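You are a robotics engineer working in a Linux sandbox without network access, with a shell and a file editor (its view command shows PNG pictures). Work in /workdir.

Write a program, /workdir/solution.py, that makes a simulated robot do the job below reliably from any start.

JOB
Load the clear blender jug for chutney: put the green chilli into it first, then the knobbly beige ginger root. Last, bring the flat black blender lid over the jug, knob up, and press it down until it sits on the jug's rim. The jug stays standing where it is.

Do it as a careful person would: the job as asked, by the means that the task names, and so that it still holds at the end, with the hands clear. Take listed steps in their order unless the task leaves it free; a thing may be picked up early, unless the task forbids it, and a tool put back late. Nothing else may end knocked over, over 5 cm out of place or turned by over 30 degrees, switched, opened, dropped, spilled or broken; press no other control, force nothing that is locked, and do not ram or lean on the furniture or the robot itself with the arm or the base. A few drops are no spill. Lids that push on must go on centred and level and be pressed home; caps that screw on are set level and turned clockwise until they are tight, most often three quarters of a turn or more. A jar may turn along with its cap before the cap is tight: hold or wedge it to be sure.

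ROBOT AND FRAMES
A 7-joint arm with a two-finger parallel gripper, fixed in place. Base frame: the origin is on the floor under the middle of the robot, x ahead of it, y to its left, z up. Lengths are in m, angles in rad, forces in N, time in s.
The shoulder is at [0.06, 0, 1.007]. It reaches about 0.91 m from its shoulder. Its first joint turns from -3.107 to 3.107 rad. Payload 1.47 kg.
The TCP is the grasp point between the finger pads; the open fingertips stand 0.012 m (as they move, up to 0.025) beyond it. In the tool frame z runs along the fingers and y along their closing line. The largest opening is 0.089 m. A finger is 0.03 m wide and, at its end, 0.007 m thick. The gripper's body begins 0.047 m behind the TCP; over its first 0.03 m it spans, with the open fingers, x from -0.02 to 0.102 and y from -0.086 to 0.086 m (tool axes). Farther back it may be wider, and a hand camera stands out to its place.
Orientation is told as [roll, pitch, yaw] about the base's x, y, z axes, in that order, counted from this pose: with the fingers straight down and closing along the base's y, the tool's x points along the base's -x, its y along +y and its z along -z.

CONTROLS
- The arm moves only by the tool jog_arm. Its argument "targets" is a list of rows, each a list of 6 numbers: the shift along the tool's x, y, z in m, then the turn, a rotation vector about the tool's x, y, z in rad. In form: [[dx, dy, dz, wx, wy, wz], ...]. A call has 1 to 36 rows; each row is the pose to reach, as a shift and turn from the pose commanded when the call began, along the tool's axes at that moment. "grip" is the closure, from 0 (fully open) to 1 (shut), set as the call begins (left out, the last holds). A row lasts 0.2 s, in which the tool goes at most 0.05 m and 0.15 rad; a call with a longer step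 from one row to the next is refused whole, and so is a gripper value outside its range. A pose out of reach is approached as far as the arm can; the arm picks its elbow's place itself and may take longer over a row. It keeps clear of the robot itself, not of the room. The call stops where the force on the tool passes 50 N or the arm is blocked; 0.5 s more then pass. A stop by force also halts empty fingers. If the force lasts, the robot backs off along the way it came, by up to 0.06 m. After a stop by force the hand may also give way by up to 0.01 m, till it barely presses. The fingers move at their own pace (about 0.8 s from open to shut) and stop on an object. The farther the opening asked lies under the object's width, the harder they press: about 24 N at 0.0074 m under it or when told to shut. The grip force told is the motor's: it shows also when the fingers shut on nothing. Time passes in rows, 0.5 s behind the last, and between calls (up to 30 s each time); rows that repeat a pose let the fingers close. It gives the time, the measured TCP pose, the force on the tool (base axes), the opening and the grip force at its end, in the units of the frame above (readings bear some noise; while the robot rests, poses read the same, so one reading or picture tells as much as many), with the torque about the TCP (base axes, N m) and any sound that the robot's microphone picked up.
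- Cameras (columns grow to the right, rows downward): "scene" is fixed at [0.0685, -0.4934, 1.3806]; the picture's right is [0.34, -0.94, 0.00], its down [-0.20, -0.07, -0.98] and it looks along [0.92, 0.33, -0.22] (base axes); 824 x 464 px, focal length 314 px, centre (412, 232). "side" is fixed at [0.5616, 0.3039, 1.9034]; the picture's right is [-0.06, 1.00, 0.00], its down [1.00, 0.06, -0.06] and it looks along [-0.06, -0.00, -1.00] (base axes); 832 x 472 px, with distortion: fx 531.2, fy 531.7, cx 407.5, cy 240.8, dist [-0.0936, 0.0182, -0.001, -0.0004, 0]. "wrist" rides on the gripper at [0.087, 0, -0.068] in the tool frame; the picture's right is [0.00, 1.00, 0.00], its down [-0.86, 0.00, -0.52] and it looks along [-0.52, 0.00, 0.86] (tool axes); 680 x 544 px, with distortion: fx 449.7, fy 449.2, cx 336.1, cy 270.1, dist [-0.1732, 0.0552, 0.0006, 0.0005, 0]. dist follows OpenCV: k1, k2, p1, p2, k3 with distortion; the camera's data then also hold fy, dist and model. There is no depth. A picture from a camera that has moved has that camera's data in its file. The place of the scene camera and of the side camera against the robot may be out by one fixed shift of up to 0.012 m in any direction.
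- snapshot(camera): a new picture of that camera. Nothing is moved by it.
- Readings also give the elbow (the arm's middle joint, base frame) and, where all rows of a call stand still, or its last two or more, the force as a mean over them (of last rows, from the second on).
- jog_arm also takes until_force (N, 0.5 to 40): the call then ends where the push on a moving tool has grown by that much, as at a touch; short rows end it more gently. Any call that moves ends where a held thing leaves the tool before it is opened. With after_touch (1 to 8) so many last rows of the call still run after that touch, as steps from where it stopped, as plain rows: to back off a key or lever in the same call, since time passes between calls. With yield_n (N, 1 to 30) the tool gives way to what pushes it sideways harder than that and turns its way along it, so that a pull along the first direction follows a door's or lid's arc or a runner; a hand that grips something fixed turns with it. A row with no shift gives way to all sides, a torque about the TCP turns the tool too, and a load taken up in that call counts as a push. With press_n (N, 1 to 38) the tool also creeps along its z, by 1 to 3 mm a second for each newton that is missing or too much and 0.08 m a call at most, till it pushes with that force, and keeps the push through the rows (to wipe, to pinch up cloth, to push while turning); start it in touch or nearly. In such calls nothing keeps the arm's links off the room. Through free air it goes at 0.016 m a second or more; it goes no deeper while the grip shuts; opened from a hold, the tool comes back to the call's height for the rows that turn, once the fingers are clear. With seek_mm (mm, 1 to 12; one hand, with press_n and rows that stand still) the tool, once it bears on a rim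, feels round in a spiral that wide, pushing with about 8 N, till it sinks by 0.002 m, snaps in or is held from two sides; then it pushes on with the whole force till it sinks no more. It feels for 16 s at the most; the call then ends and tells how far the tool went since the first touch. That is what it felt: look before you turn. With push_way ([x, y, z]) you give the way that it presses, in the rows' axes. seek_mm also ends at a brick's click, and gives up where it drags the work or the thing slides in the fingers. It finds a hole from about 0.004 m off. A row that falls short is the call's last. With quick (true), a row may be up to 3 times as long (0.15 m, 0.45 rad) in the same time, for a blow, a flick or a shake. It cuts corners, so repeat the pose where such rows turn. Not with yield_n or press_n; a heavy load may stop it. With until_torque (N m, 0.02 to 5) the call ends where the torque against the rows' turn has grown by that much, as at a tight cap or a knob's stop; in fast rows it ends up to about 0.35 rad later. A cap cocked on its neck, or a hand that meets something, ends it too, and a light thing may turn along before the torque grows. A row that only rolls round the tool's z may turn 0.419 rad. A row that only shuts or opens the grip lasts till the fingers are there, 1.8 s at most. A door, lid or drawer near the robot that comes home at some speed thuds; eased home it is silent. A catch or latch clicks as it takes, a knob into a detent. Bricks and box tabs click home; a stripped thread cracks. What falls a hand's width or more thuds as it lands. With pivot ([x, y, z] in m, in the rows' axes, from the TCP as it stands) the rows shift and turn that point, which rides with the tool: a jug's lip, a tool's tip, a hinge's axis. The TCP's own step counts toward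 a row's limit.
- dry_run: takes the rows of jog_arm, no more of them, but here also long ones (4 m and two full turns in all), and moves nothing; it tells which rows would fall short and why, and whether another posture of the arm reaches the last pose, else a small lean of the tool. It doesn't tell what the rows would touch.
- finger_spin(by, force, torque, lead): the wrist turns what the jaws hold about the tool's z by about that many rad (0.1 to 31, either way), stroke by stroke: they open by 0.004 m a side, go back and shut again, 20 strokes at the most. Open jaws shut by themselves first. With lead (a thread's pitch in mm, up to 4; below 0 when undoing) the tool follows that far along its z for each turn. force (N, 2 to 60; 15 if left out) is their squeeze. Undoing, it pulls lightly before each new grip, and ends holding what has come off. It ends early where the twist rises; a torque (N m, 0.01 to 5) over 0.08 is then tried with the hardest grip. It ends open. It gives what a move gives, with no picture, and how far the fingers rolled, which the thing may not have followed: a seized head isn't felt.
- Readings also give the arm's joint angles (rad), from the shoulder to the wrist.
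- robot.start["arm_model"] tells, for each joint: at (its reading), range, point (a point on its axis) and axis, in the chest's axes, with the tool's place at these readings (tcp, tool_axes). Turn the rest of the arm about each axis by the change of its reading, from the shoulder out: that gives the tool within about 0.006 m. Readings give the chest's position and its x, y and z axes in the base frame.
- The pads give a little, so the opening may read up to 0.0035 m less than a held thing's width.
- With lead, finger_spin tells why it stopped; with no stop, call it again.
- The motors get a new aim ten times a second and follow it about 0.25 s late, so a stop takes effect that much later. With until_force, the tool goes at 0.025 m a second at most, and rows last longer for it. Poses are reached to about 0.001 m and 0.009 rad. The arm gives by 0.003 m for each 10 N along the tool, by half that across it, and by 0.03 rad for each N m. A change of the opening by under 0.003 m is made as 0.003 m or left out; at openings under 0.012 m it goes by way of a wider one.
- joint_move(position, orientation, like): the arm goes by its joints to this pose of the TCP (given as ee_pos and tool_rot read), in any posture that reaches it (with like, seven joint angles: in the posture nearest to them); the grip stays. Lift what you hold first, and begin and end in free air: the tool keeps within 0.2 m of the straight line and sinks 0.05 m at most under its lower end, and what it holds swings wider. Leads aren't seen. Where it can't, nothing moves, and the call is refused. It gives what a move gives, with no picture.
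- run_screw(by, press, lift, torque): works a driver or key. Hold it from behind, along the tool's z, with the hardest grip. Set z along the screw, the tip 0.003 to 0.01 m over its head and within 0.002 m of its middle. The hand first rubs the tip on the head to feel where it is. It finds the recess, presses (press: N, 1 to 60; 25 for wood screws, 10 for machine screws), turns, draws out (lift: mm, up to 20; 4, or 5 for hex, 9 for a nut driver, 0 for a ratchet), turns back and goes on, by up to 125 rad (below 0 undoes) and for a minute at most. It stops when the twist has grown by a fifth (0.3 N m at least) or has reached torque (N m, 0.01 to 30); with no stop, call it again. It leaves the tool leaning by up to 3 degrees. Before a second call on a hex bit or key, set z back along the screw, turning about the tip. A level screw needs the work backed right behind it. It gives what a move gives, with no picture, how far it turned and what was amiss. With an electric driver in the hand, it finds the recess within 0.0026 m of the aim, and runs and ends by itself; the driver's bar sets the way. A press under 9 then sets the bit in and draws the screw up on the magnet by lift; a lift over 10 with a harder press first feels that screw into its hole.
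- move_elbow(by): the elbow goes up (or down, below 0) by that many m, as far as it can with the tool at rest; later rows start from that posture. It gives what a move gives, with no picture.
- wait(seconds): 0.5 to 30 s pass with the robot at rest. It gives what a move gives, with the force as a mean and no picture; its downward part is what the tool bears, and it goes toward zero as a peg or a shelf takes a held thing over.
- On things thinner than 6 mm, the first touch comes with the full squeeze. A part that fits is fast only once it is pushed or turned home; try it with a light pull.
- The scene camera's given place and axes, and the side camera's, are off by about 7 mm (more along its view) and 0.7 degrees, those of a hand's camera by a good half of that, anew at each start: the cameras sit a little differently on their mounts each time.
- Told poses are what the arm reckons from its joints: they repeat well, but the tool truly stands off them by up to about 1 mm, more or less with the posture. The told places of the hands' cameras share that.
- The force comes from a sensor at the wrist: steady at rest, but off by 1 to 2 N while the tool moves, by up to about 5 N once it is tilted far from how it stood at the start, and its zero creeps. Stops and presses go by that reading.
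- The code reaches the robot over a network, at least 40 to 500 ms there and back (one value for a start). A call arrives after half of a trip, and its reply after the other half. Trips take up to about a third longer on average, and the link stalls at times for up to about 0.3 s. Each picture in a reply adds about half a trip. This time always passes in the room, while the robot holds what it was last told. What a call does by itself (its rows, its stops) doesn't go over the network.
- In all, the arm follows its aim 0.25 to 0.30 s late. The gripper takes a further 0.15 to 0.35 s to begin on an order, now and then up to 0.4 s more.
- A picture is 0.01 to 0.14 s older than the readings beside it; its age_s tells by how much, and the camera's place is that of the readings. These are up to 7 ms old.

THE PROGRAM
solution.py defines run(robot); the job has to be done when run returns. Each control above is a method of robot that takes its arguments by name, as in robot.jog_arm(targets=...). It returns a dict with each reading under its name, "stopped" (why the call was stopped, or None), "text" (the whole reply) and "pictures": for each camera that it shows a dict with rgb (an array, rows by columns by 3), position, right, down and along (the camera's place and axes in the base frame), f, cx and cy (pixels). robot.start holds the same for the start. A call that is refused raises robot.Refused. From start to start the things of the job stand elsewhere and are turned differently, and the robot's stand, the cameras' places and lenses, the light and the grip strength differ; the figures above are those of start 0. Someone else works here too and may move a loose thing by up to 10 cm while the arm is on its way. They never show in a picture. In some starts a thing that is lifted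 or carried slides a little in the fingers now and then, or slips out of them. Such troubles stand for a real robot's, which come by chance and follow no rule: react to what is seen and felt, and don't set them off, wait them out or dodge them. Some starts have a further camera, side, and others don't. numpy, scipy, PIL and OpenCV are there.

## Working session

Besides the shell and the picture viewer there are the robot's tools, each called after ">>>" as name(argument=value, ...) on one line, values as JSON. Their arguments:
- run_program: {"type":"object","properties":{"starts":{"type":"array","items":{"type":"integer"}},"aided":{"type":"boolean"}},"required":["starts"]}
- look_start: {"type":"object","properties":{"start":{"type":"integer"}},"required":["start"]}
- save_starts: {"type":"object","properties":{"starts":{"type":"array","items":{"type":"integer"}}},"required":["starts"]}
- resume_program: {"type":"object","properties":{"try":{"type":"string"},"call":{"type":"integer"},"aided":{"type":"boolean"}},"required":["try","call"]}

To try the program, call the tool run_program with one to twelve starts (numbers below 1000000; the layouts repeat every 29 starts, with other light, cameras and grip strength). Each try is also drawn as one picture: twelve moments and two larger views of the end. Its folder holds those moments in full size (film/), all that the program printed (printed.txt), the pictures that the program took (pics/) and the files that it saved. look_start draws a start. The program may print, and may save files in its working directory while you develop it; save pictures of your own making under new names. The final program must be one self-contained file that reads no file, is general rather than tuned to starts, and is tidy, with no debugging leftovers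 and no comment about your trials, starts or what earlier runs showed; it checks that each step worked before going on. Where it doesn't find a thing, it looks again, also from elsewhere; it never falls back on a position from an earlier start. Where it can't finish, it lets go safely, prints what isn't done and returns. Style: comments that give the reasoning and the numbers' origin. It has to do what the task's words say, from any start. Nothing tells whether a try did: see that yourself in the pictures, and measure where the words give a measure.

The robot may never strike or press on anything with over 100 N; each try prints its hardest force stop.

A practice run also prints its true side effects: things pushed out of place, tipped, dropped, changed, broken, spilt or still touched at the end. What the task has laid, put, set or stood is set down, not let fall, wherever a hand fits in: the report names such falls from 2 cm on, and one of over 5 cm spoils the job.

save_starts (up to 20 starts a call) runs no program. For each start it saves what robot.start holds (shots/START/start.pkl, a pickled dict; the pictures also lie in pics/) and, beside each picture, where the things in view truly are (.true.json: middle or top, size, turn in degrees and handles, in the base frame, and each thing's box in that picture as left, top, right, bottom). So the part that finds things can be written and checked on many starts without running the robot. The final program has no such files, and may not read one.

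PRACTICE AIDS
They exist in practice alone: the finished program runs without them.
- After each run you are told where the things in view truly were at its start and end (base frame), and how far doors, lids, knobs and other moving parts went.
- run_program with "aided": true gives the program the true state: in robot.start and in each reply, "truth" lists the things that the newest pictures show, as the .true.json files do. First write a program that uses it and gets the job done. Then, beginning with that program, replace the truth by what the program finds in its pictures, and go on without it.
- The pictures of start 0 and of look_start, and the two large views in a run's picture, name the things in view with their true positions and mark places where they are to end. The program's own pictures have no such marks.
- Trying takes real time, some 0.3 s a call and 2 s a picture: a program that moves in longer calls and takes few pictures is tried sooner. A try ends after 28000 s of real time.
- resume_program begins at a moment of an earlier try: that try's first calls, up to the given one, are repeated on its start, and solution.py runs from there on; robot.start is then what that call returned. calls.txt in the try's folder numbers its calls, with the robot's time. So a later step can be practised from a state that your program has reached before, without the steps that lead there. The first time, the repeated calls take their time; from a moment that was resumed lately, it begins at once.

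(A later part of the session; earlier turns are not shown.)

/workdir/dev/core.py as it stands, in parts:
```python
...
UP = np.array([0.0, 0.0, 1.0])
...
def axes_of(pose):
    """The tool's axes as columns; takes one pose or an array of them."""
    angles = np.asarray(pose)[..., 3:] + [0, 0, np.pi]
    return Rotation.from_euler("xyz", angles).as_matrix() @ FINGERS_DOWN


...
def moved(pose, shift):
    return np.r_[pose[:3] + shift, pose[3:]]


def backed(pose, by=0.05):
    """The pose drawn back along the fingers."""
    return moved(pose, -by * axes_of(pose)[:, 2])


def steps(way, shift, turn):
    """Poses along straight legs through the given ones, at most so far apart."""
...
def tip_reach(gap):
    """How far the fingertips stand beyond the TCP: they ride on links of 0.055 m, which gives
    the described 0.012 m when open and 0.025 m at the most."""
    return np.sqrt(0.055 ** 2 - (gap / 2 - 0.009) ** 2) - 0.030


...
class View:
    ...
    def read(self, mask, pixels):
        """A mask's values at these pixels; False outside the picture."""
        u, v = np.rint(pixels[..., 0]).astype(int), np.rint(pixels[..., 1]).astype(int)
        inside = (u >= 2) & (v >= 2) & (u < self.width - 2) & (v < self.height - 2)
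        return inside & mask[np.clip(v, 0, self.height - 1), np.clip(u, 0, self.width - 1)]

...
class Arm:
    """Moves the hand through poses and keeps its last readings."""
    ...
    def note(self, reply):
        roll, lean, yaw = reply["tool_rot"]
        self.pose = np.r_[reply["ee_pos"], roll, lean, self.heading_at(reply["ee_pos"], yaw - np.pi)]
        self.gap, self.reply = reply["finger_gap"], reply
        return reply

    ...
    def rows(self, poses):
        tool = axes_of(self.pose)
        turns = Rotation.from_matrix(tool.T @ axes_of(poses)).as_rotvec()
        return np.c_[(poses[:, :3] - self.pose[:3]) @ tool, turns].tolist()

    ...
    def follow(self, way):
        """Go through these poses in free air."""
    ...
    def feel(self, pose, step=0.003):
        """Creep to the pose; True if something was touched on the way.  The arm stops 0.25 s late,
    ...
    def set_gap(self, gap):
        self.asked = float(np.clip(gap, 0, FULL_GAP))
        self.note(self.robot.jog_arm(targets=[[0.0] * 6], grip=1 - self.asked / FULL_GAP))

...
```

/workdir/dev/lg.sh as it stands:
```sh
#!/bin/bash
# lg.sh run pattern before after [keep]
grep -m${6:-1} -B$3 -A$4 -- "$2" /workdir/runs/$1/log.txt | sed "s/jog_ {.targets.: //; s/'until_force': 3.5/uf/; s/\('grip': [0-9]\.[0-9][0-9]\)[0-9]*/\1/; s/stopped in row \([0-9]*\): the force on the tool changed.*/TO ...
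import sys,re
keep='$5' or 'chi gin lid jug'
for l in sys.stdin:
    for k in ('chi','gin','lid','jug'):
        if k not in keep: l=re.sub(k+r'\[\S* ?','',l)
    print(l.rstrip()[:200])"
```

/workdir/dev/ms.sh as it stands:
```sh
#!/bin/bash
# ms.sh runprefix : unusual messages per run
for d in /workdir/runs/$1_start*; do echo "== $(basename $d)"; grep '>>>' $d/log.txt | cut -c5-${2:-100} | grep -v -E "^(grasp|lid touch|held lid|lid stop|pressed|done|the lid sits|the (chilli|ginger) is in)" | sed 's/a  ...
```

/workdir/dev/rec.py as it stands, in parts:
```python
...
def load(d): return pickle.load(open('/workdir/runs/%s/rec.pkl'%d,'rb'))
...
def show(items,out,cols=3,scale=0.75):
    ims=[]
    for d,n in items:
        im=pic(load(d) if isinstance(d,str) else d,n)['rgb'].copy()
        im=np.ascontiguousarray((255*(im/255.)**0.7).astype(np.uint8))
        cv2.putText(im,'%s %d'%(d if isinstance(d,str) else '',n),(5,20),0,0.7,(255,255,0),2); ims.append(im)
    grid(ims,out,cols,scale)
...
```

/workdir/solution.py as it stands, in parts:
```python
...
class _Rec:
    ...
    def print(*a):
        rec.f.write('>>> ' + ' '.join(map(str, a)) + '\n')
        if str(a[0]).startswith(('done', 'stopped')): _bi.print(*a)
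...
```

```bash
cd /workdir && cp dev/core.py dev/core_v4.py && cat dev/core.py dev/wrap.py > solution.py && python3 -c "import ast;ast.parse(open('solution.py').read())"
```

```text
(no output)
```

>>> run_program(starts=[14,16,21,25], aided=true)

```text
start 14: the program ran to its end; ended at 174 s after 99 calls; force stops 0; side effects: none; picture: runs/028_start14/film.png
truly, at the start (base frame, m): chilli middle [0.544, 0.245, 0.81], turned -13.0 degrees; blender jug middle [0.467, 0.476, 0.903], turned 144.0 degrees; ginger root middle [0.169, 0.521, 0.814], turned -45.0 degrees; blender lid middle [0.67, 0.074, 0.819], turned 41.0 degrees
truly, at the end (base frame, m): chilli middle [0.5, 0.464, 0.852], turned 65.0 degrees; blender jug middle [0.467, 0.476, 0.903], turned 144.0 degrees; ginger root middle [0.479, 0.476, 0.85], turned -139.0 degrees; blender lid middle [0.486, 0.462, 1.012], turned 82.0 degrees; right burner knob middle [0.574, 0.611, 0.881], turned to 0.0 degrees (shut 0.0, open 170.0); tongs middle [0.735, 0.347, 0.815], turned -42.0 degrees; oil spoon middle [0.718, 0.435, 0.807], turned 127.0 degrees
truly, parts that move: right burner knob turns from 0 (shut) to 170 (open) degrees: 0 at the start, 0 to 0 on the way, 0 at the end; right pot cupboard door turns from 0 (shut) to 108 (open) degrees: 0 at the start, 0 to 0 on the way, 0 at the end; left burner knob turns from 0 (shut) to 170 (open) degrees: 0 at the start, 0 to 0 on the way, 0 at the end; left pot cupboard door turns from 0 (shut) to 108 (open) degrees: 0 at the start, 0 to 0 on the way, 0 at the end; top right drawers drawer slides from 0 (shut) to 475 (open) mm: 0 at the start, 0 to 0 on the way, 0 at the end; second right drawers drawer slides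 from 0 (shut) to 475 (open) mm: 0 at the start, 0 to 0 on the way, 0 at the end
done: the chilli and the ginger are in the jug and its lid is on

start 16: the program ran to its end; ended at 181 s after 100 calls; force stops 0; side effects: none; picture: runs/028_start16/film.png
truly, at the start (base frame, m): chilli middle [0.424, 0.215, 0.81], turned 0.0 degrees; blender jug middle [0.555, 0.308, 0.903], turned -45.0 degrees; ginger root middle [0.241, 0.448, 0.814], turned -35.0 degrees; blender lid middle [0.673, 0.092, 0.819], turned -60.0 degrees
truly, at the end (base frame, m): chilli middle [0.555, 0.321, 0.855], turned 41.0 degrees; blender jug middle [0.555, 0.308, 0.903], turned -45.0 degrees; ginger root middle [0.531, 0.34, 0.85], turned -146.0 degrees; blender lid middle [0.536, 0.325, 1.012], turned -35.0 degrees; tongs middle [0.735, 0.276, 0.815], turned -42.0 degrees; oil spoon middle [0.718, 0.364, 0.807], turned 127.0 degrees; right burner knob middle [0.575, 0.54, 0.881], turned to 0.0 degrees (shut 0.0, open 170.0)
truly, parts that move: right burner knob turns from 0 (shut) to 170 (open) degrees: 0 at the start, 0 to 0 on the way, 0 at the end; middle burner knob turns from 0 (shut) to 170 (open) degrees: 0 at the start, 0 to 0 on the way, 0 at the end; right pot cupboard door turns from 0 (shut) to 108 (open) degrees: 0 at the start, 0 to 0 on the way, 0 at the end; left pot cupboard door turns from 0 (shut) to 108 (open) degrees: 0 at the start, 0 to 0 on the way, 0 at the end; left burner knob turns from 0 (shut) to 170 (open) degrees: 0 at the start, 0 to 0 on the way, 0 at the end
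done: the chilli and the ginger are in the jug and its lid is on

start 21: the program ran to its end; ended at 168 s after 91 calls; force stops 0; side effects: none; picture: runs/028_start21/film.png
truly, at the start (base frame, m): chilli middle [0.418, 0.294, 0.81], turned -86.0 degrees; blender jug middle [0.424, 0.475, 0.903], turned 134.0 degrees; ginger root middle [0.238, 0.467, 0.814], turned -18.0 degrees; blender lid middle [0.679, 0.102, 0.819], turned -86.0 degrees
truly, at the end (base frame, m): chilli middle [0.45, 0.464, 0.853], turned 63.0 degrees; blender jug middle [0.424, 0.475, 0.903], turned 134.0 degrees; ginger root middle [0.449, 0.441, 0.852], turned 37.0 degrees; blender lid middle [0.441, 0.457, 1.012], turned -46.0 degrees; right burner knob middle [0.61, 0.575, 0.881], turned to 0.0 degrees (shut 0.0, open 170.0)
truly, parts that move: right burner knob turns from 0 (shut) to 170 (open) degrees: 0 at the start, 0 to 0 on the way, 0 at the end; middle burner knob turns from 0 (shut) to 170 (open) degrees: 0 at the start, 0 to 0 on the way, 0 at the end; left pot cupboard door turns from 0 (shut) to 108 (open) degrees: 0 at the start, 0 to 0 on the way, 0 at the end; right pot cupboard door turns from 0 (shut) to 108 (open) degrees: 0 at the start, 0 to 0 on the way, 0 at the end; left burner knob turns from 0 (shut) to 170 (open) degrees: 0 at the start, 0 to 0 on the way, 0 at the end; top right drawers drawer slides from 0 (shut) to 475 (open) mm: 0 at the start, 0 to 0 on the way, 0 at the end; second right drawers drawer slides from 0 (shut) to 475 (open) mm: 0 at the start, 0 to 0 on the way, 0 at the end
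done: the chilli and the ginger are in the jug and its lid is on

start 25: the program ran to its end; ended at 174 s after 93 calls; force stops 0; side effects: none; picture: runs/028_start25/film.png
truly, at the start (base frame, m): chilli middle [0.369, 0.252, 0.81], turned 157.0 degrees; blender jug middle [0.495, 0.324, 0.903], turned -50.0 degrees; ginger root middle [0.208, 0.434, 0.814], turned 11.0 degrees; blender lid middle [0.657, 0.038, 0.819], turned 74.0 degrees
truly, at the end (base frame, m): chilli middle [0.475, 0.361, 0.852], turned -137.0 degrees; blender jug middle [0.495, 0.324, 0.903], turned -50.0 degrees; ginger root middle [0.488, 0.335, 0.848], turned 47.0 degrees; blender lid middle [0.478, 0.343, 1.012], turned 109.0 degrees; tongs middle [0.735, 0.276, 0.815], turned -42.0 degrees; right burner knob middle [0.574, 0.54, 0.881], turned to 0.0 degrees (shut 0.0, open 170.0)
truly, parts that move: right burner knob turns from 0 (shut) to 170 (open) degrees: 0 at the start, 0 to 0 on the way, 0 at the end; middle burner knob turns from 0 (shut) to 170 (open) degrees: 0 at the start, 0 to 0 on the way, 0 at the end; left pot cupboard door turns from 0 (shut) to 108 (open) degrees: 0 at the start, 0 to 0 on the way, 0 at the end; right pot cupboard door turns from 0 (shut) to 108 (open) degrees: 0 at the start, 0 to 0 on the way, 0 at the end; left burner knob turns from 0 (shut) to 170 (open) degrees: 0 at the start, 0 to 0 on the way, 0 at the end; top right drawers drawer slides from 0 (shut) to 475 (open) mm: 0 at the start, 0 to 0 on the way, 0 at the end; second right drawers drawer slides from 0 (shut) to 475 (open) mm: 0 at the start, 0 to 0 on the way, 0 at the end
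done: the chilli and the ginger are in the jug and its lid is on
```

View /workdir/runs/028_start16/film.png

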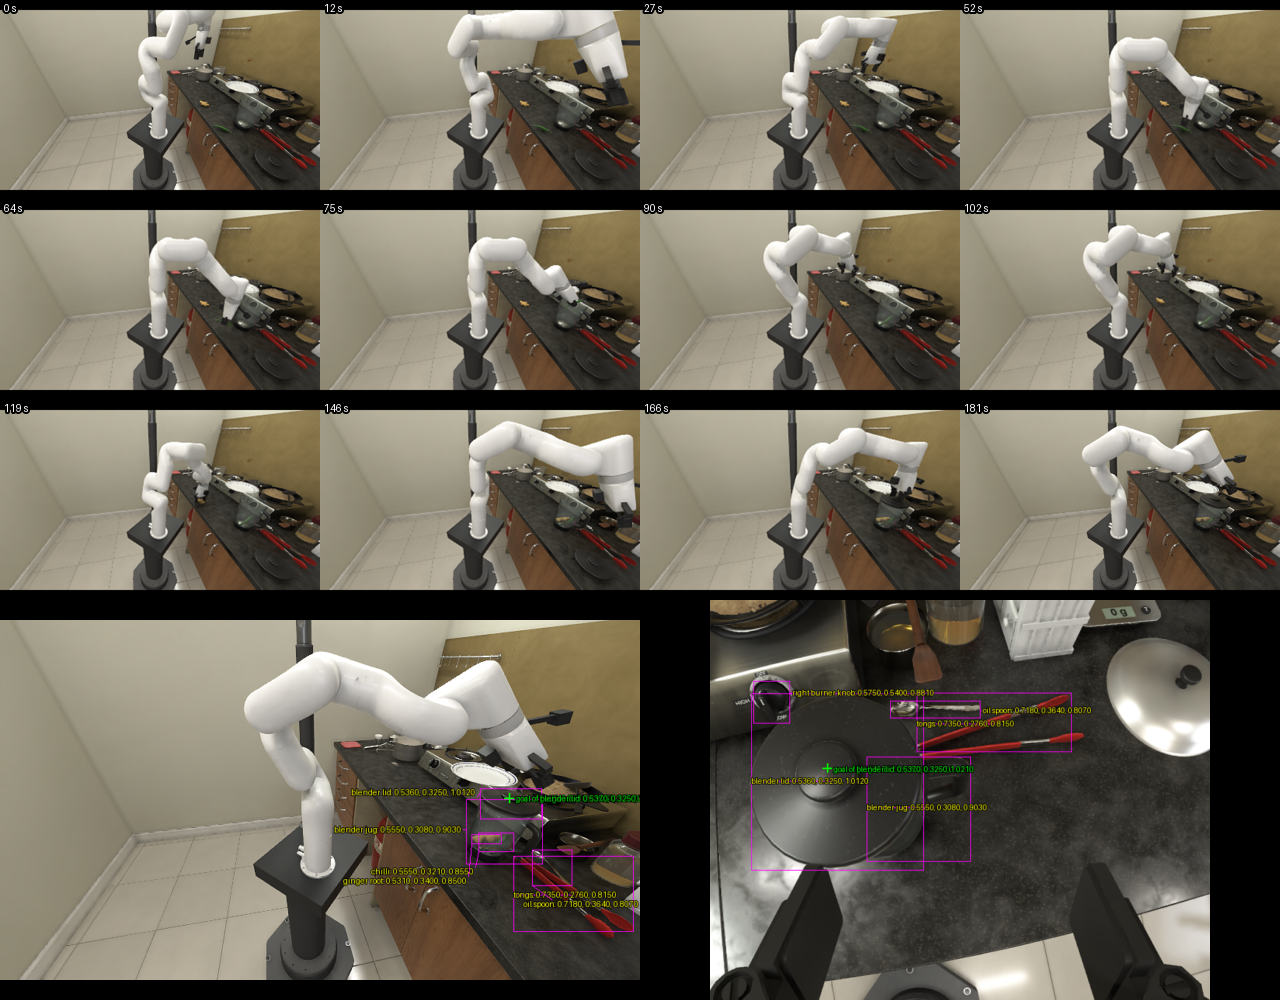

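```bash
cd /workdir && dev/ms.sh 028 170 60; grep -h '>>>' runs/028_start16/log.txt; dev/lg.sh 027_start14 "no pose for the hand" 14 6 "chi" 1
```

```text
== 028_start14
lid match [ 6.69031089e-01  7.47672846e-02 -3.33066907e-16] 0.7383631847121498
lid on jug [-0.0003  0.0005  0.0018] [ 0.014 -0.01   1.   ] 0.76
== 028_start16
the ginger isn't where it was
lid match [6.73184341e-01 9.13307751e-02 1.99840144e-15] 0.6917430866848339
lid on jug [-0.0007 -0.0009 -0.0005] [-0.024 -0.024  0.999] 0.7
== 028_start21
lid match [ 6.78288972e-01  1.02450771e-01 -1.44328993e-15] 0.7125254110856489
lid on jug [0.0009 0.0002 0.0007] [-0.025 -0.039  0.999] 0.72
== 028_start25
lid match [6.56279257e-01 3.70076789e-02 7.77156117e-16] 0.6950621171431107
lid on jug [0.0006 0.0005 0.0009] [ 0.011 -0.01   1.   ] 0.71
>>> grasp [0.426 0.215 0.827 0.    0.    0.   ] 0.0412 0.0212 0.0 0.0
>>> the chilli is in the jug
>>> grasp [0.245 0.445 0.821 0.    0.    2.669] 0.089 0.069 0.0 0.0
>>> the ginger isn't where it was
>>> grasp [0.199 0.471 0.821 0.    0.    2.602] 0.0877 0.0677 0.001 0.0
>>> the ginger is in the jug
>>> lid match [6.73184341e-01 9.13307751e-02 1.99840144e-15] 0.6917430866848339
>>> lid touch None [-0.      0.0005  0.0001  0.005   0.003   0.0059]
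>>> held lid [0.6735 0.092  0.8035] [0.005 0.    1.   ] 0.74 [-0.0042 -0.0003  0.0473]
>>> held lid [0.538  0.3248 1.0127] [ 0.028 -0.001  1.   ] 0.78 [-0.0032  0.      0.0479]
>>> lid stop True [0.00032537 0.00010589 0.00254054]
>>> pressed [0.00042537 0.00020589 0.00254054] [-1.8, -0.8, 14.1]
>>> lid on jug [-0.0007 -0.0009 -0.0005] [-0.024 -0.024  0.999] 0.7
>>> the lid sits on the jug's rim
>>> done: the chilli and the ginger are in the jug and its lid is on
63 4} 108.9 [0.543,0.3702,1.0992] [-0.005,0.483,-2.487] F[0.3,0.2,0.0] gap 0.0889 q[0.9,0.1,-0.2,1.8,0.0,0.8,-0.0]
64 snap   chi[0.579,0.405,0.806]/77.0/83
>>> PLAN [0.58  0.409 0.808] ([0.579, 0.405, 0.806], 83) 0.109
65 dry_ {'targets': 8} every row is in reach
>>> grasp [0.58  0.396 0.831 0.    0.6   1.368] 0.0351 0.0151 0.008 0.0
66 1,'grip': 0.60} 113.9 [0.5428,0.3698,1.0992] [-0.006,0.485,-2.487] F[0.5,0.3,0.1] gap 0.0351 q[0.9,0.1,-0.2,1.8,0.0,0.8,-0.0]
67 15} 117.6 [0.5741,0.369,0.8715] [0.0,0.6,-1.772] F[0.2,0.3,0.4] gap 0.0351 q[0.7,0.5,-0.2,1.9,1.0,0.6,-1.6]
68 snap   chi[0.579,0.405,0.806]/77.0/83
69 17,uf} 121.8 [0.5811,0.3963,0.8315] [0.0,0.6,-1.773] F[0.1,0.3,0.1] gap 0.0351 q[0.7,0.6,-0.1,1.8,1.0,0.6,-1.6]
70 snap   chi[0.579,0.405,0.806]/77.0/83
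71 1,'grip': 0.86} 123.3 [0.5811,0.3962,0.8316] [0.0,0.6,-1.773] F[0.2,0.2,0.3] gap 0.0125 q[0.7,0.6,-0.1,1.8,1.0,0.6,-1.6]
72 1,'grip': 0.89} 124.6 [0.581,0.3962,0.8316] [0.0,0.6,-1.773] F[0.1,0.3,0.1] gap 0.012 q[0.7,0.6,-0.1,1.8,1.0,0.6,-1.6]
73 1,'grip': 0.93} 125.8 [0.5811,0.3962,0.8316] [0.0,0.6,-1.773] F[0.0,0.5,0.1] gap 0.0117 q[0.7,0.6,-0.1,1.8,1.0,0.6,-1.6]
74 3} 127.1 [0.574,0.3685,0.8716] [0.0,0.6,-1.773] F[0.4,0.2,0.2] gap 0.0117 q[0.7,0.5,-0.2,1.9,1.0,0.6,-1.6]
>>> no pose for the hand is both clear and within reach
75 wait {'seconds': 1.0} 128.8 [0.574,0.3686,0.8715] [0.0,0.6,-1.773] F[0.3,0.2,0.0] gap 0.0117 q[0.7,0.5,-0.2,1.9,1.0,0.6,-1.6]
76 2} 129.9 [0.5808,0.3969,0.8916] [0.0,0.599,-1.773] F[-0.2,0.1,0.0] gap 0.0117 q[0.7,0.5,-0.2,1.8,0.9,0.7,-1.5]
77 22,uf} 135.1 [0.5815,0.3954,0.8316] [0.0,0.599,-1.777] F[0.2,0.4,0.9] gap 0.0117 q[0.7,0.6,-0.1,1.8,1.0,0.6,-1.6] TOUCH r22
78 1,'grip': 0.60} 136.4 [0.5815,0.3954,0.8315] [0.0,0.599,-1.777] F[0.3,0.0,0.2] gap 0.0348 q[0.7,0.6,-0.1,1.8,1.0,0.6,-1.6]
79 3} 137.6 [0.5754,0.3683,0.8726] [0.0,0.599,-1.777] F[0.3,0.5,0.3] gap 0.0348 q[0.7,0.5,-0.2,1.9,1.0,0.6,-1.6]
80 1,'grip': 0.0} 139.3 [0.5755,0.3682,0.8727] [0.0,0.599,-1.768] F[0.2,0.1,0.3] gap 0.0889 q[0.7,0.5,-0.2,1.9,1.0,0.6,-1.6]
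```

```bash
cd /workdir/dev && cat t7.py && python3 t7.py 16 28 | tail -80
```

```text
from rec import *
import os,sys
for run in sorted(os.listdir('../runs')):
    if not (sys.argv[1]<=run[:3]<=sys.argv[2]) or not os.path.exists('../runs/%s/rec.pkl'%run): continue
    r=load(run); held=None; out=[]
    for n,(name,k,rep) in enumerate(r['log'],1):
        if not isinstance(rep,dict) or name not in('jog_arm','wait'): continue
        if held is None:
            if 'grip' in k and rep['grip_force']>8 and rep['finger_gap']>0.006:
                held=dict(t=rep['time'],p=np.array(rep['ee_pos']),last=np.array(rep['ee_pos']),what='chi' if rep['finger_gap']<0.025 else 'lid' if rep['ee_pos'][2]>0.843 else 'gin')
            continue
        p=np.array(rep['ee_pos']); d=p-held['p']
        if 'left the tool' in (rep['stopped'] or '') or (rep['grip_force']<2 and 'grip' not in k):
            out.append('%s SLIP t%.1f h%.2f xy%.2f'%(held['what'],rep['time']-held['t'],d[2],np.linalg.norm(d[:2]))); held=None
        elif 'grip' in k and rep['grip_force']<2:
            out.append(held['what']); held=None
    print(run,', '.join(out))
```

```bash
cd /workdir/dev && python3 t7.py 016 028 | cut -c1-330
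```

```text
016_start0 chi, gin, lid
016_start13 chi, gin, lid
016_start15 chi, chi, gin, lid
016_start28 chi, gin, lid
016_start3 chi, gin, lid SLIP t5.1 h0.24 xy0.07
016_start7 chi, gin SLIP t7.4 h0.24 xy0.22, gin, lid
017_start11 chi, gin, lid
017_start17 chi, gin
017_start20 chi, gin SLIP t4.2 h0.16 xy0.00, gin SLIP t4.3 h0.14 xy0.02, gin, lid SLIP t2.8 h0.05 xy0.00, lid SLIP t11.4 h0.22 xy0.38
017_start22 chi, gin, lid
017_start27 chi, gin, lid
017_start3 chi, gin
018_start10 chi, gin, lid
018_start12 chi, gin, lid SLIP t2.2 h0.05 xy0.00, lid
018_start18 chi, gin, lid SLIP t2.4 h0.05 xy0.00, lid
018_start19 chi, gin SLIP t1.2 h0.05 xy0.01, gin, lid
018_start23 chi SLIP t4.4 h0.24 xy0.00, chi SLIP t1.5 h0.05 xy0.00, chi, gin SLIP t1.9 h0.05 xy0.00, gin SLIP t1.4 h0.04 xy0.02, gin, lid
018_start24 chi, gin, lid
019_start17 chi, gin, lid
019_start19 chi SLIP t5.3 h0.25 xy0.10, chi SLIP t1.2 h0.05 xy0.00, chi, gin SLIP t1.3 h0.05 xy0.01, gin, lid
019_start24 chi, gin, lid
019_start26 chi SLIP t13.1 h0.22 xy0.14, gin SLIP t1.4 h0.05 xy0.00, gin SLIP t3.9 h0.14 xy0.01, gin, lid
019_start3 chi, gin, lid
019_start9 chi, gin, lid SLIP t3.8 h0.15 xy0.00, lid
020_start1 lid
020_start2 lid
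020_start4 lid
020_start5 lid, lid
021_start1 lid
021_start2 lid SLIP t2.4 h0.05 xy0.00, lid, lid, lid, lid
021_start4 lid
021_start5 lid, lid, lid, lid, lid, lid
022_start1 lid, lid, lid
022_start2 lid SLIP t4.2 h0.19 xy0.00, lid, lid, lid, lid, lid
022_start4 lid, lid, lid, lid, lid, lid
023_start14 chi, chi, chi, gin
023_start16 chi, chi, chi, chi, gin, gin, chi, gin
023_start6 chi SLIP t1.2 h0.05 xy0.00, chi SLIP t1.2 h0.05 xy0.00, chi SLIP t1.3 h0.03 xy0.01, chi
023_start8 chi, chi
024_start1 chi, gin, lid
024_start2 chi, gin, lid
024_start4 chi, gin, lid
024_start5 chi SLIP t1.1 h0.03 xy0.00, chi, gin, lid
024_start6 chi, gin, lid
024_start8 chi, gin, lid
025_start14 chi, chi, chi, chi, chi, gin, gin, gin, gin, gin SLIP t1.3 h0.04 xy0.03, gin
025_start16 chi, chi, chi, chi SLIP t0.9 h0.04 xy0.01, chi, chi, gin, gin
025_start21 chi, chi, chi, chi, chi SLIP t6.0 h0.26 xy0.14, gin, gin, gin, gin SLIP t1.3 h0.05 xy0.02
025_start25 chi, chi, chi
026_start14 chi, chi, chi, chi, chi SLIP t1.1 h0.04 xy0.03, chi, gin, gin, gin, gin, chi
026_start16 chi, chi SLIP t1.0 h0.05 xy0.01, chi
026_start21 chi, chi, chi, chi
026_start25 chi, chi, chi, chi, chi, gin, gin, gin, gin, gin
027_start14 chi SLIP t1.3 h0.05 xy0.00, chi, chi, chi, chi, chi, gin, gin, gin, gin, gin
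027_start16 chi, chi, chi, chi, chi, chi, chi
027_start21 chi, chi, chi, chi SLIP t1.0 h0.04 xy0.01, chi, chi, gin SLIP t1.4 h0.05 xy0.00, gin, gin, chi, chi, chi, chi, gin SLIP t5.3 h0.22 xy0.06, gin SLIP t1.4 h0.03 xy0.03, gin, gin SLIP t8.7 h0.22 xy0.01, gin SLIP t1.3 h0.04 xy0.01, chi, lid
028_start14 chi, gin, lid
028_start16 chi, gin, lid
028_start21 chi, gin, lid
028_start25 chi, gin, lid
```

```bash
cd /workdir && grep -n -E ">>> (PLAN|grasp|the )" runs/027_start16/log.txt | tail -28 | cut -c1-130; grep -B3 "PLAN \[0.747" runs/027_start16/log.txt | grep snap | cut -c1-150; echo; grep -n -E ">>> (PLAN|grasp|the )" runs/027_start21/log.txt | sed -n '22,60p' | cut -c1-130;  grep -B1 "PLAN \[0.3[467]" runs/027_start21/log.txt | grep snap | cut -c1-50
```

```text
139:>>> grasp [ 0.722  0.232  0.827  0.     0.    -0.407] 0.0369 0.0169 0.016 0.0
160:>>> PLAN [0.747 0.132 0.808] ([0.745, 0.132, 0.809], 136) 0.285
162:>>> grasp [ 0.733  0.185  0.829  0.    -0.15   1.81 ] 0.0188 0.0108 0.052 0.0
166:>>> the chilli isn't where it was
171:>>> PLAN [0.747 0.132 0.808] ([0.745, 0.132, 0.809], 136) 0.285
173:>>> grasp [ 0.736  0.177  0.829  0.    -0.15   1.811] 0.0201 0.0121 0.044 0.0
180:>>> the fingers didn't come down on both sides of the chilli
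185:>>> PLAN [0.747 0.132 0.808] ([0.745, 0.132, 0.809], 136) 0.285
187:>>> grasp [ 0.733  0.185  0.829  0.     0.15  -1.331] 0.0189 0.0109 0.052 0.0
198:>>> the fingers had no good hold on the chilli
203:>>> PLAN [0.744 0.132 0.808] ([0.743, 0.13, 0.81], 153) 0.282
205:>>> grasp [ 0.73   0.182  0.829  0.     0.15  -1.292] 0.0192 0.0112 0.048 0.0
215:>>> the fingers had no good hold on the chilli
220:>>> PLAN [0.744 0.132 0.808] ([0.743, 0.131, 0.81], 167) 0.282
222:>>> grasp [ 0.73   0.183  0.829  0.    -0.15  -1.296] 0.018 0.01 0.056 0.0
233:>>> the fingers had no good hold on the chilli
238:>>> PLAN [0.744 0.132 0.808] ([0.743, 0.131, 0.81], 166) 0.282
240:>>> grasp [0.732 0.179 0.829 0.    0.15  1.839] 0.0179 0.0099 0.052 0.0
247:>>> the fingers didn't come down on both sides of the chilli
252:>>> PLAN [0.744 0.132 0.808] ([0.743, 0.131, 0.81], 166) 0.283
254:>>> grasp [ 0.73   0.185  0.829  0.    -0.15   1.839] 0.0181 0.0101 0.052 0.0
258:>>> the chilli isn't where it was
263:>>> PLAN [0.744 0.132 0.808] ([0.743, 0.131, 0.81], 166) 0.283
265:>>> grasp [ 0.732  0.177  0.829  0.    -0.15   1.837] 0.0198 0.0118 0.044 0.0
270:>>> the chilli isn't where it was
275:>>> PLAN [0.744 0.133 0.808] ([0.743, 0.131, 0.81], 166) 0.282
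277:>>> grasp [ 0.73   0.186  0.829  0.    -0.15   1.843] 0.018 0.01 0.052 0.0
282:>>> the chilli isn't where it was
138 snap   chi[0.745,0.132,0.809]/-77.0/136 jug[0.555,0.308,0.903]/-45.0/0 gin[0.241,0.448,0.814]/-35.0/0 lid[0.673,0.092,0.819]/-60.0/0
140 snap   chi[0.745,0.132,0.809]/-77.0/136 jug[0.555,0.308,0.903]/-45.0/0 gin[0.241,0.448,0.814]/-35.0/0 lid[0.673,0.092,0.819]/-60.0/0
148 snap   chi[0.745,0.132,0.809]/-77.0/136 jug[0.555,0.308,0.903]/-45.0/0 gin[0.241,0.448,0.814]/-35.0/0 lid[0.673,0.092,0.819]/-60.0/0
159 snap   chi[0.745,0.132,0.809]/-77.0/136 jug[0.555,0.308,0.903]/-45.0/0 gin[0.241,0.448,0.814]/-35.0/0 lid[0.673,0.092,0.819]/-60.0/0

254:>>> PLAN [0.239 0.454 0.814] ([0.236, 0.456, 0.814], 0) 0.202
256:>>> grasp [0.24  0.455 0.821 0.    0.    2.847] 0.0881 0.0681 0.001 0.0
287:>>> PLAN [0.303 0.55  0.814] ([0.299, 0.551, 0.811], 171) 0.166
289:>>> grasp [ 0.3    0.55   0.824  0.    -0.15   2.097] 0.0862 0.0662 0.002 0.0
316:>>> PLAN [0.349 0.54  0.814] ([0.348, 0.542, 0.814], 0) 0.123
318:>>> grasp [ 0.325  0.539  0.828  0.    -0.6    3.075] 0.078 0.058 0.02 0.0
329:>>> the fingers had no good hold on the ginger
334:>>> PLAN [0.362 0.546 0.814] ([0.361, 0.545, 0.814], 0) 0.118
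336:>>> grasp [ 0.338  0.563  0.829  0.1   -0.6    2.221] 0.089 0.0718 0.025 0.0
347:>>> the fingers had no good hold on the ginger
352:>>> PLAN [0.374 0.522 0.814] ([0.373, 0.525, 0.814], 0) 0.093
354:>>> grasp [ 0.34   0.555  0.833  0.1   -0.6    2.302] 0.051 0.031 0.04 0.0
365:>>> the fingers had no good hold on the ginger
372:>>> PLAN [0.346 0.558 0.814] ([0.341, 0.562, 0.814], 0) 0.139
374:>>> grasp [ 0.311  0.57   0.828  0.    -0.3    2.745] 0.0744 0.0544 0.032 0.0
384:>>> the fingers had no good hold on the ginger
389:>>> PLAN [0.351 0.565 0.814] ([0.345, 0.568, 0.814], 0) 0.14
391:>>> grasp [ 0.339  0.57   0.829  0.1    0.3   -0.113] 0.0866 0.0666 0.008 0.0
408:>>> PLAN [0.375 0.65  0.814] ([0.372, 0.654, 0.814], 0) 0.204
410:>>> grasp [ 0.368  0.649  0.826  0.     0.6   -0.109] 0.0872 0.0672 0.005 0.0
423:>>> PLAN [0.368 0.652 0.814] ([0.365, 0.655, 0.814], 0) 0.207
425:>>> grasp [ 0.368  0.649  0.825  0.    -0.3    3.049] 0.0883 0.0683 0.005 0.0
454:>>> PLAN [0.248 0.552 0.814] ([0.244, 0.551, 0.811], 171) 0.215
456:>>> grasp [0.248 0.551 0.821 0.    0.    2.91 ] 0.0871 0.0671 0.001 0.0
474:>>> PLAN [0.334 0.544 0.814] ([0.334, 0.548, 0.814], 0) 0.137
476:>>> grasp [ 0.328  0.555  0.828 -0.1    0.3   -1.166] 0.0884 0.0684 0.008 0.0
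491:>>> PLAN [0.341 0.546 0.814] ([0.34, 0.55, 0.814], 0) 0.134
493:>>> grasp [ 0.324  0.588  0.832  0.1   -0.3    1.872] 0.0493 0.0293 0.04 0.0
503:>>> the fingers had no good hold on the ginger
508:>>> PLAN [0.343 0.541 0.814] ([0.34, 0.546, 0.814], 0) 0.129
510:>>> grasp [ 0.335  0.545  0.833 -0.2    0.45  -1.065] 0.0869 0.0669 0.001 0.0
520:>>> the fingers had no good hold on the ginger
276 snap   chi[0.446,0.465,0.851]/-144.0/150 jug[0
291 snap   chi[0.446,0.465,0.851]/-144.0/150 jug[0
306 snap   chi[0.446,0.465,0.851]/-144.0/150 jug[0
323 snap   chi[0.446,0.465,0.851]/-144.0/150 jug[0
353 snap   chi[0.446,0.465,0.851]/-144.0/150 jug[0
365 snap   chi[0.446,0.465,0.851]/-144.0/150 jug[0
423 snap   chi[0.446,0.465,0.851]/-144.0/150 jug[0
437 snap   chi[0.446,0.465,0.851]/-144.0/150 jug[0
```

```bash
cd /workdir/dev && python3 -c "
from rec import *
show([('027_start16',138),('027_start16',140),('027_start16',148),('027_start21',276),('027_start21',291),('027_start21',437)],'a.png',3,0.66)"; sed -n '316,352p;508,521p' ../runs/027_start21/log.txt | sed "s/jog_ {.targets.: //; s/'until_force': 3.5/uf/; s/chi\[[^ ]* //; s/ q\[[^]]*\]//" | cut -c1-150
```

```text
>>> PLAN [0.349 0.54  0.814] ([0.348, 0.542, 0.814], 0) 0.123
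277 dry_ {'targets': 14} every row is in reach 
>>> grasp [ 0.325  0.539  0.828  0.    -0.6    3.075] 0.078 0.058 0.02 0.0
278 1,'grip': 0.12370599141306415} 495.0 [0.295,0.4836,1.0986] [-0.002,0.513,-2.068] F[-0.3,-0.3,0.0] gap 0.0776   
279 31} 501.9 [0.2977,0.5405,0.869] [0.0,-0.601,-0.068] F[-0.4,0.7,-2.5] gap 0.0776   
280 2} 503.0 [0.2965,0.5416,0.8694] [0.001,-0.601,-0.068] F[0.0,0.6,-2.4] gap 0.0776   
281 snap   jug[0.424,0.475,0.903]/134.0/0 gin[0.348,0.542,0.814]/-36.0/0 lid[0.679,0.102,0.819]/-86.0/0
282 17,uf} 507.3 [0.3247,0.5387,0.828] [-0.002,-0.6,-0.06] F[-0.2,0.4,-2.5] gap 0.0776   
283 snap   jug[0.424,0.475,0.903]/134.0/0 gin[0.348,0.542,0.814]/-36.0/0 lid[0.679,0.102,0.819]/-86.0/0
284 1,'grip': 1.0} 509.6 [0.3242,0.5412,0.8333] [0.005,-0.608,-0.063] F[-1.4,0.7,4.3] gap 0.0244   
285 11,uf} 510.7 [0.3233,0.5415,0.8341] [0.002,-0.611,-0.061] F[-1.3,1.1,-0.9] gap 0.0235 stopped in row 2: the force on the tool changed by as much a
286 1,'grip': 0.12370599141306415} 512.4 [0.3242,0.5409,0.8331] [0.0,-0.612,-0.063] F[-0.4,0.5,-2.6] gap 0.0776   
287 3} 513.6 [0.2954,0.5425,0.8748] [0.002,-0.612,-0.063] F[-0.4,0.4,-2.4] gap 0.0776   
>>> the fingers had no good hold on the ginger
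288 wait {'seconds': 1.0} 515.3 [0.2956,0.5424,0.8746] [0.0,-0.612,-0.063] F[-0.1,0.6,-2.5] gap 0.0776   
289 1,'grip': 0.0} 516.8 [0.2956,0.5425,0.8746] [0.0,-0.612,-0.063] F[-0.5,0.6,-2.6] gap 0.0888   
290 27} 523.0 [0.2577,0.5082,1.0961] [-0.01,0.576,-2.065] F[-0.3,-0.7,-0.1] gap 0.0885   
291 snap   jug[0.424,0.475,0.903]/134.0/0 gin[0.361,0.545,0.814]/-6.0/0 lid[0.679,0.102,0.819]/-86.0/0
>>> PLAN [0.362 0.546 0.814] ([0.361, 0.545, 0.814], 0) 0.118
292 dry_ {'targets': 13} every row is in reach 
>>> grasp [ 0.338  0.563  0.829  0.1   -0.6    2.221] 0.089 0.0718 0.025 0.0
293 1,'grip': 0.0} 530.2 [0.2578,0.5083,1.0962] [-0.01,0.574,-2.064] F[-0.5,-0.5,0.2] gap 0.0885   
294 27} 536.4 [0.3182,0.5813,0.8698] [0.103,-0.607,-0.925] F[0.0,1.1,-3.1] gap 0.0885   
295 2} 537.4 [0.3173,0.5824,0.8702] [0.101,-0.594,-0.923] F[0.1,0.9,-2.6] gap 0.0888   
296 snap   jug[0.424,0.475,0.903]/134.0/0 gin[0.361,0.545,0.814]/-6.0/0 lid[0.679,0.102,0.819]/-86.0/0
297 17,uf} 541.7 [0.3378,0.5634,0.8289] [0.096,-0.6,-0.92] F[0.3,1.1,-3.2] gap 0.0888   
298 snap   jug[0.424,0.475,0.903]/134.0/0 gin[0.361,0.545,0.814]/-6.0/0 lid[0.679,0.102,0.819]/-86.0/0
299 1,'grip': 1.0} 544.5 [0.3371,0.5626,0.8304] [0.098,-0.599,-0.92] F[-0.8,1.3,-0.4] gap 0.0193   
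300 11,uf} 545.8 [0.3368,0.5634,0.8331] [0.11,-0.606,-0.932] F[-0.1,0.8,-0.7] gap 0.0143 stopped in row 3: the force on the tool changed by as much as
301 1,'grip': 0.0} 547.5 [0.3363,0.5635,0.8322] [0.108,-0.608,-0.93] F[0.0,0.9,-2.9] gap 0.0888   
302 3} 548.8 [0.3146,0.583,0.8736] [0.108,-0.606,-0.928] F[0.0,0.7,-2.6] gap 0.0888   
>>> the fingers had no good hold on the ginger
303 wait {'seconds': 1.0} 550.4 [0.3148,0.5829,0.8732] [0.108,-0.606,-0.93] F[0.0,0.5,-2.8] gap 0.0888   
304 1,'grip': 0.0} 551.3 [0.3148,0.5829,0.8732] [0.108,-0.606,-0.928] F[0.3,0.8,-2.8] gap 0.0888   
305 22} 556.6 [0.1765,0.5256,1.0928] [-0.004,0.704,-2.08] F[-0.9,-0.8,0.1] gap 0.0888   
306 snap   jug[0.424,0.475,0.903]/134.0/0 gin[0.373,0.525,0.814]/-58.0/0 lid[0.679,0.102,0.819]/-86.0/0
>>> PLAN [0.374 0.522 0.814] ([0.373, 0.525, 0.814], 0) 0.093
>>> PLAN [0.343 0.541 0.814] ([0.34, 0.546, 0.814], 0) 0.129
438 dry_ {'targets': 10} every row is in reach 
>>> grasp [ 0.335  0.545  0.833 -0.2    0.45  -1.065] 0.0869 0.0669 0.001 0.0
439 1,'grip': 0.02312745252115156} 866.5 [0.297,0.5086,1.099] [-0.002,0.508,-2.044] F[-0.2,0.2,0.3] gap 0.0888   
440 21} 871.4 [0.3162,0.5598,0.8772] [-0.204,0.45,2.073] F[-0.2,0.9,-2.1] gap 0.0888   
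441 snap   jug[0.424,0.475,0.903]/134.0/0 gin[0.34,0.546,0.814]/-79.0/0 lid[0.679,0.102,0.819]/-86.0/0
442 17,uf} 875.8 [0.3354,0.5455,0.8326] [-0.204,0.45,2.073] F[-0.2,1.2,-2.1] gap 0.0888   
443 snap   jug[0.424,0.475,0.903]/134.0/0 gin[0.34,0.546,0.814]/-79.0/0 lid[0.679,0.102,0.819]/-86.0/0
444 1,'grip': 1.0} 878.6 [0.3347,0.5492,0.8472] [-0.225,0.435,2.064] F[-0.5,-1.5,3.7] gap 0.0367 stopped in row 1: the held thing left the tool; the c
445 11,uf} 880.1 [0.3297,0.5545,0.8517] [-0.242,0.436,2.058] F[-2.6,-0.8,3.6] gap 0.0336 stopped in row 4: the force on the tool changed by as much as
446 1,'grip': 0.02312745252115156} 882.5 [0.3297,0.555,0.8515] [-0.253,0.438,2.054] F[0.0,1.0,-2.1] gap 0.0868   
447 3} 883.8 [0.31,0.5658,0.8924] [-0.243,0.436,2.052] F[0.2,1.0,-2.2] gap 0.0868   
>>> the fingers had no good hold on the ginger
448 wait {'seconds': 1.0} 885.5 [0.3103,0.5656,0.8922] [-0.243,0.438,2.053] F[0.0,1.1,-2.3] gap 0.0868   
```

View /workdir/v/a.png

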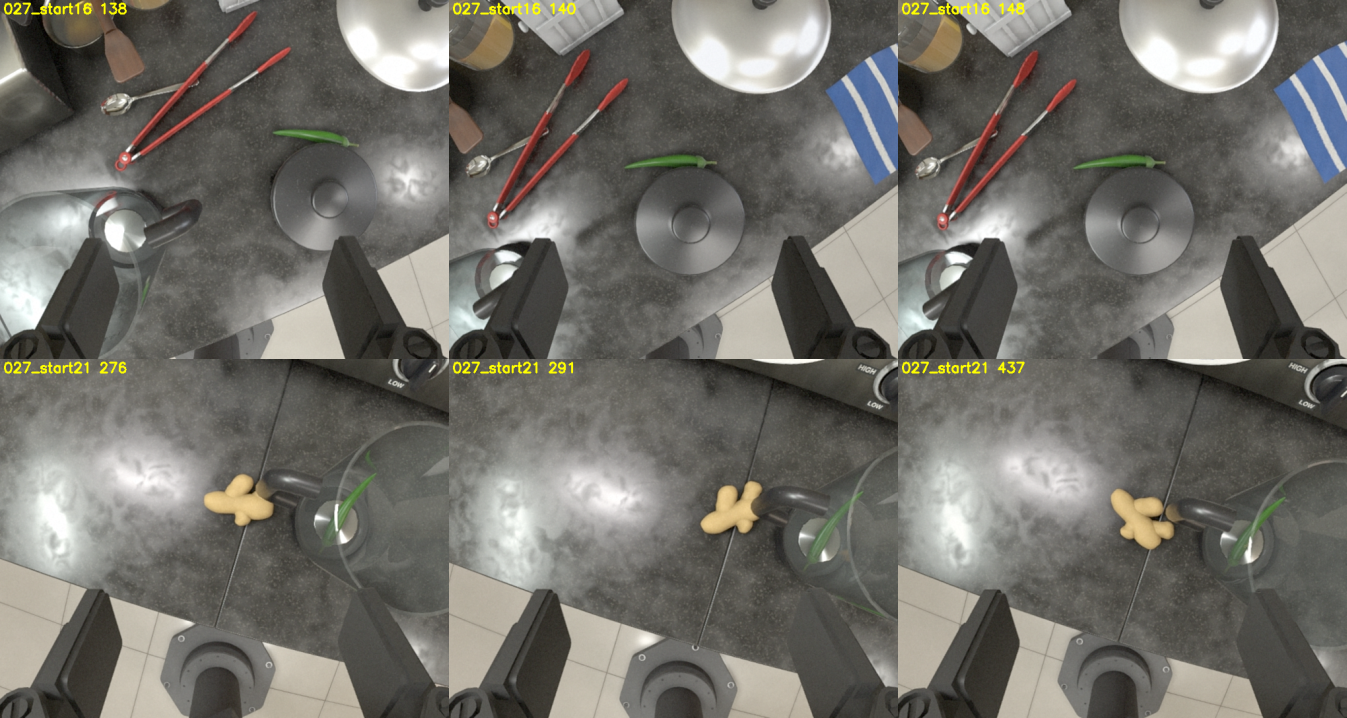

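```bash
cd /workdir && cat > dev/ex6.py <<'EOF'

import pickle
def run(robot):
    real = robot.start
    p = np.array(real["ee_pos"])
    which = "027_start16" if p[1] < 0.3 else "027_start21"
    first = pickle.load(open("/workdir/runs/%s/rec.pkl" % which, "rb"))["start"]
    class R: start = first
    arm = Arm(R); arm.robot = robot; arm.note(real)
    def tr():
        print([(t["name"], t["centre"], t["yaw"]) for t in robot.snapshot(camera="wrist").get("truth", []) if t["name"] in ("chilli", "ginger root", "blender lid", "blender jug")])
    if which == "027_start16":
        at, way, thick = np.array([0.746, 0.132, 0.8]), np.array([0.95, 0.3, 0]), 0.015
        pose = np.r_[at + UP * thick, 0, 0.0, 0.3]
        at2 = at
    else:
        at, way, thick = np.array([0.33, 0.553, 0.8]), np.array([-0.8, 0.6, 0]), 0.026
        pose = np.r_[at + UP * thick, 0, -0.3, 2.5]
    pose = moved(pose, -axes_of(pose) @ [0, 0, tip_reach(0)])
    arm.set_gap(0)
    arm.follow([moved(pose, 0.25 * UP - 0.05 * axes_of(pose)[:, 2]), backed(pose, 0.05), moved(pose, 0.015 * UP)])
    tr()
    print(arm.feel(moved(pose, -0.01 * UP), step=0.002), arm.pose - pose, arm.reply["force"])
    tr()
    goal = moved(arm.pose, 0.05 * way)
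    r = arm.note(robot.jog_arm(targets=arm.rows(steps([arm.pose, goal], 0.005, 0.1)), press_n=5, push_way=(axes_of(arm.pose).T @ -UP).tolist()))
    print(r["stopped"], arm.pose - pose, r["force"])
    arm.follow([backed(arm.pose)])
    tr()
EOF
cat dev/core.py dev/ex6.py > solution.py; grep -n -E "^(13[6-9]|140)" runs/027_start16/calls.txt | cut -c1-100
```

```text
136:136 219.4 s jog_arm
137:137 220.9 s jog_arm
138:138 221.0 s snapshot
139:139 223.0 s jog_arm
140:140 223.1 s snapshot
```

>>> resume_program(try="027_start16", call=139, aided=true)

```text
start 16: the program crashed; ended at 236 s after 9 calls; force stops 0; side effects: none; picture: runs/029_start16/film.png
truly, at the start (base frame, m): chilli middle [0.424, 0.215, 0.81], turned 0.0 degrees; blender jug middle [0.555, 0.308, 0.903], turned -45.0 degrees; ginger root middle [0.241, 0.448, 0.814], turned -35.0 degrees; blender lid middle [0.673, 0.092, 0.819], turned -60.0 degrees
truly, at the end (base frame, m): chilli middle [0.753, 0.133, 0.81], turned -64.0 degrees; blender jug middle [0.555, 0.308, 0.903], turned -45.0 degrees; ginger root middle [0.241, 0.448, 0.814], turned -35.0 degrees; blender lid middle [0.691, 0.098, 0.819], turned -60.0 degrees; tongs middle [0.747, 0.313, 0.815], turned -27.0 degrees; steel pan lid middle [0.976, 0.057, 0.832], turned -45.0 degrees; cinnamon jar middle [0.94, 0.311, 0.923], turned -135.0 degrees; oil spoon middle [0.718, 0.364, 0.807], turned 127.0 degrees; paprika jar middle [0.944, 0.315, 1.045], turned -135.0 degrees; oil jar middle [0.873, 0.43, 0.874], turned -27.0 degrees; wooden spatula middle [0.8, 0.454, 0.869], turned -133.0 degrees; lid middle [0.873, 0.43, 0.94], turned -27.0 degrees; turmeric jar middle [0.997, 0.368, 0.923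], turned -135.0 degrees; steel oil bowl middle [0.781, 0.475, 0.831], turned -45.0 degrees; spice rack drawer middle [0.994, 0.389, 0.824], slid to 0.0 (shut 0.0, open 0.07); dish cloth middle [0.888, -0.176, 0.801], its own corners [[0.772, -0.173, 0.801], [0.881, -0.289, 0.801], [0.999, -0.181, 0.801], [0.89, -0.065, 0.801]], 100% lying open
truly, parts that move: right burner knob turns from 0 (shut) to 170 (open) degrees: 0 at the start, 0 to 0 on the way, 0 at the end; middle burner knob turns from 0 (shut) to 170 (open) degrees: 0 at the start, 0 to 0 on the way, 0 at the end; right pot cupboard door turns from 0 (shut) to 108 (open) degrees: 0 at the start, 0 to 0 on the way, 0 at the end; left pot cupboard door turns from 0 (shut) to 108 (open) degrees: 0 at the start, 0 to 0 on the way, 0 at the end; top right drawers drawer slides from 0 (shut) to 475 (open) mm: 0 at the start, 0 to 0 on the way, 0 at the end; spice rack drawer slides from 0 (shut) to 70 (open) mm: 0 at the start, 0 to 0 on the way, 0 at the end
[('chilli', [0.745, 0.132, 0.809], -77.0), ('blender jug', [0.555, 0.308, 0.903], -45.0), ('ginger root', [0.241, 0.448, 0.814], -35.0), ('blender lid', [0.673, 0.092, 0.819], -60.0)]
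True [-0.0006      0.          0.00944136 -0.002      -0.005       0.00159265] [-0.6, -0.4, 0.8]
[('chilli', [0.745, 0.132, 0.809], -77.0), ('blender jug', [0.555, 0.308, 0.903], -45.0), ('ginger root', [0.241, 0.448, 0.814], -35.0), ('blender lid', [0.673, 0.092, 0.819], -60.0)]
None [0.0189     0.0068     0.00934136 0.         0.         0.00159265] [-2.0, -0.9, 5.3]
Traceback (most recent call last):
  File "solution.py", line 1554, in run
    arm.follow([backed(arm.pose)])
    ~~~~~~~~~~^^^^^^^^^^^^^^^^^^^^
  File "solution.py", line 701, in follow
    raise Setback("the arm fell short of a pose")
<run_path>.Setback: the arm fell short of a pose
```

```bash
cd /workdir && sed -i 's/pose = np.r_\[at + UP \* thick, 0, 0.0, 0.3\]/pose = np.r_[at + [0.002,0,0] + UP * thick, 0.2, 0.0, 0.3+1.57]/; s/    print(r\["stopped"\], arm.pose - pose, r\["force"\])/&; tr(); return/' dev/ex6.py && cat dev/core.py dev/ex6.py > solution.py
```

```text
(no output)
```

>>> resume_program(try="027_start16", call=139, aided=true)

```text
start 16: the program ran to its end; ended at 236 s after 8 calls; force stops 0; side effects: none; picture: runs/030_start16/film.png
truly, at the start (base frame, m): chilli middle [0.424, 0.215, 0.81], turned 0.0 degrees; blender jug middle [0.555, 0.308, 0.903], turned -45.0 degrees; ginger root middle [0.241, 0.448, 0.814], turned -35.0 degrees; blender lid middle [0.673, 0.092, 0.819], turned -60.0 degrees
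truly, at the end (base frame, m): chilli middle [0.745, 0.132, 0.809], turned -70.0 degrees; blender jug middle [0.555, 0.308, 0.903], turned -45.0 degrees; ginger root middle [0.241, 0.448, 0.814], turned -35.0 degrees; blender lid middle [0.677, 0.096, 0.819], turned -62.0 degrees; tongs middle [0.747, 0.313, 0.815], turned -27.0 degrees; steel pan lid middle [0.976, 0.057, 0.832], turned -45.0 degrees; cinnamon jar middle [0.94, 0.311, 0.923], turned -135.0 degrees; oil spoon middle [0.718, 0.364, 0.807], turned 127.0 degrees; oil jar middle [0.873, 0.43, 0.874], turned -27.0 degrees; paprika jar middle [0.944, 0.315, 1.045], turned -135.0 degrees; wooden spatula middle [0.8, 0.454, 0.869], turned -133.0 degrees; turmeric jar middle [0.997, 0.368, 0.923], turned -135.0 degrees; spice rack drawer middle [0.994, 0.389, 0.824], slid to 0.0 (shut 0.0, open 0.07); lid middle [0.873, 0.43, 0.94], turned -27.0 degrees; steel oil bowl middle [0.781, 0.475, 0.831], turned -45.0 degrees; dish cloth middle [0.888, -0.176, 0.801], its own corners [[0.772, -0.173, 0.801], [0.881, -0.289, 0.801], [0.999, -0.181, 0.801], [0.89, -0.065, 0.801]], 100% lying open
truly, parts that move: spice rack drawer slides from 0 (shut) to 70 (open) mm: 0 at the start, 0 to 0 on the way, 0 at the end
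[('chilli', [0.745, 0.132, 0.809], -77.0), ('blender jug', [0.555, 0.308, 0.903], -45.0), ('ginger root', [0.241, 0.448, 0.814], -35.0), ('blender lid', [0.673, 0.092, 0.819], -60.0)]
True [-9.46730051e-05  1.20577300e-04  4.52491784e-03  1.00000000e-03
  0.00000000e+00  3.59265359e-03] [-0.6, -0.6, 1.1]
[('chilli', [0.745, 0.132, 0.809], -77.0), ('blender jug', [0.555, 0.308, 0.903], -45.0), ('ginger root', [0.241, 0.448, 0.814], -35.0), ('blender lid', [0.673, 0.092, 0.819], -60.0)]
None [ 0.04760533  0.01382058 -0.01447508  0.002       0.          0.00359265] [-3.8, -1.4, 6.0]
[('chilli', [0.745, 0.132, 0.809], -70.0), ('blender jug', [0.555, 0.308, 0.903], -45.0), ('ginger root', [0.241, 0.448, 0.814], -35.0), ('blender lid', [0.677, 0.096, 0.819], -62.0)]
```

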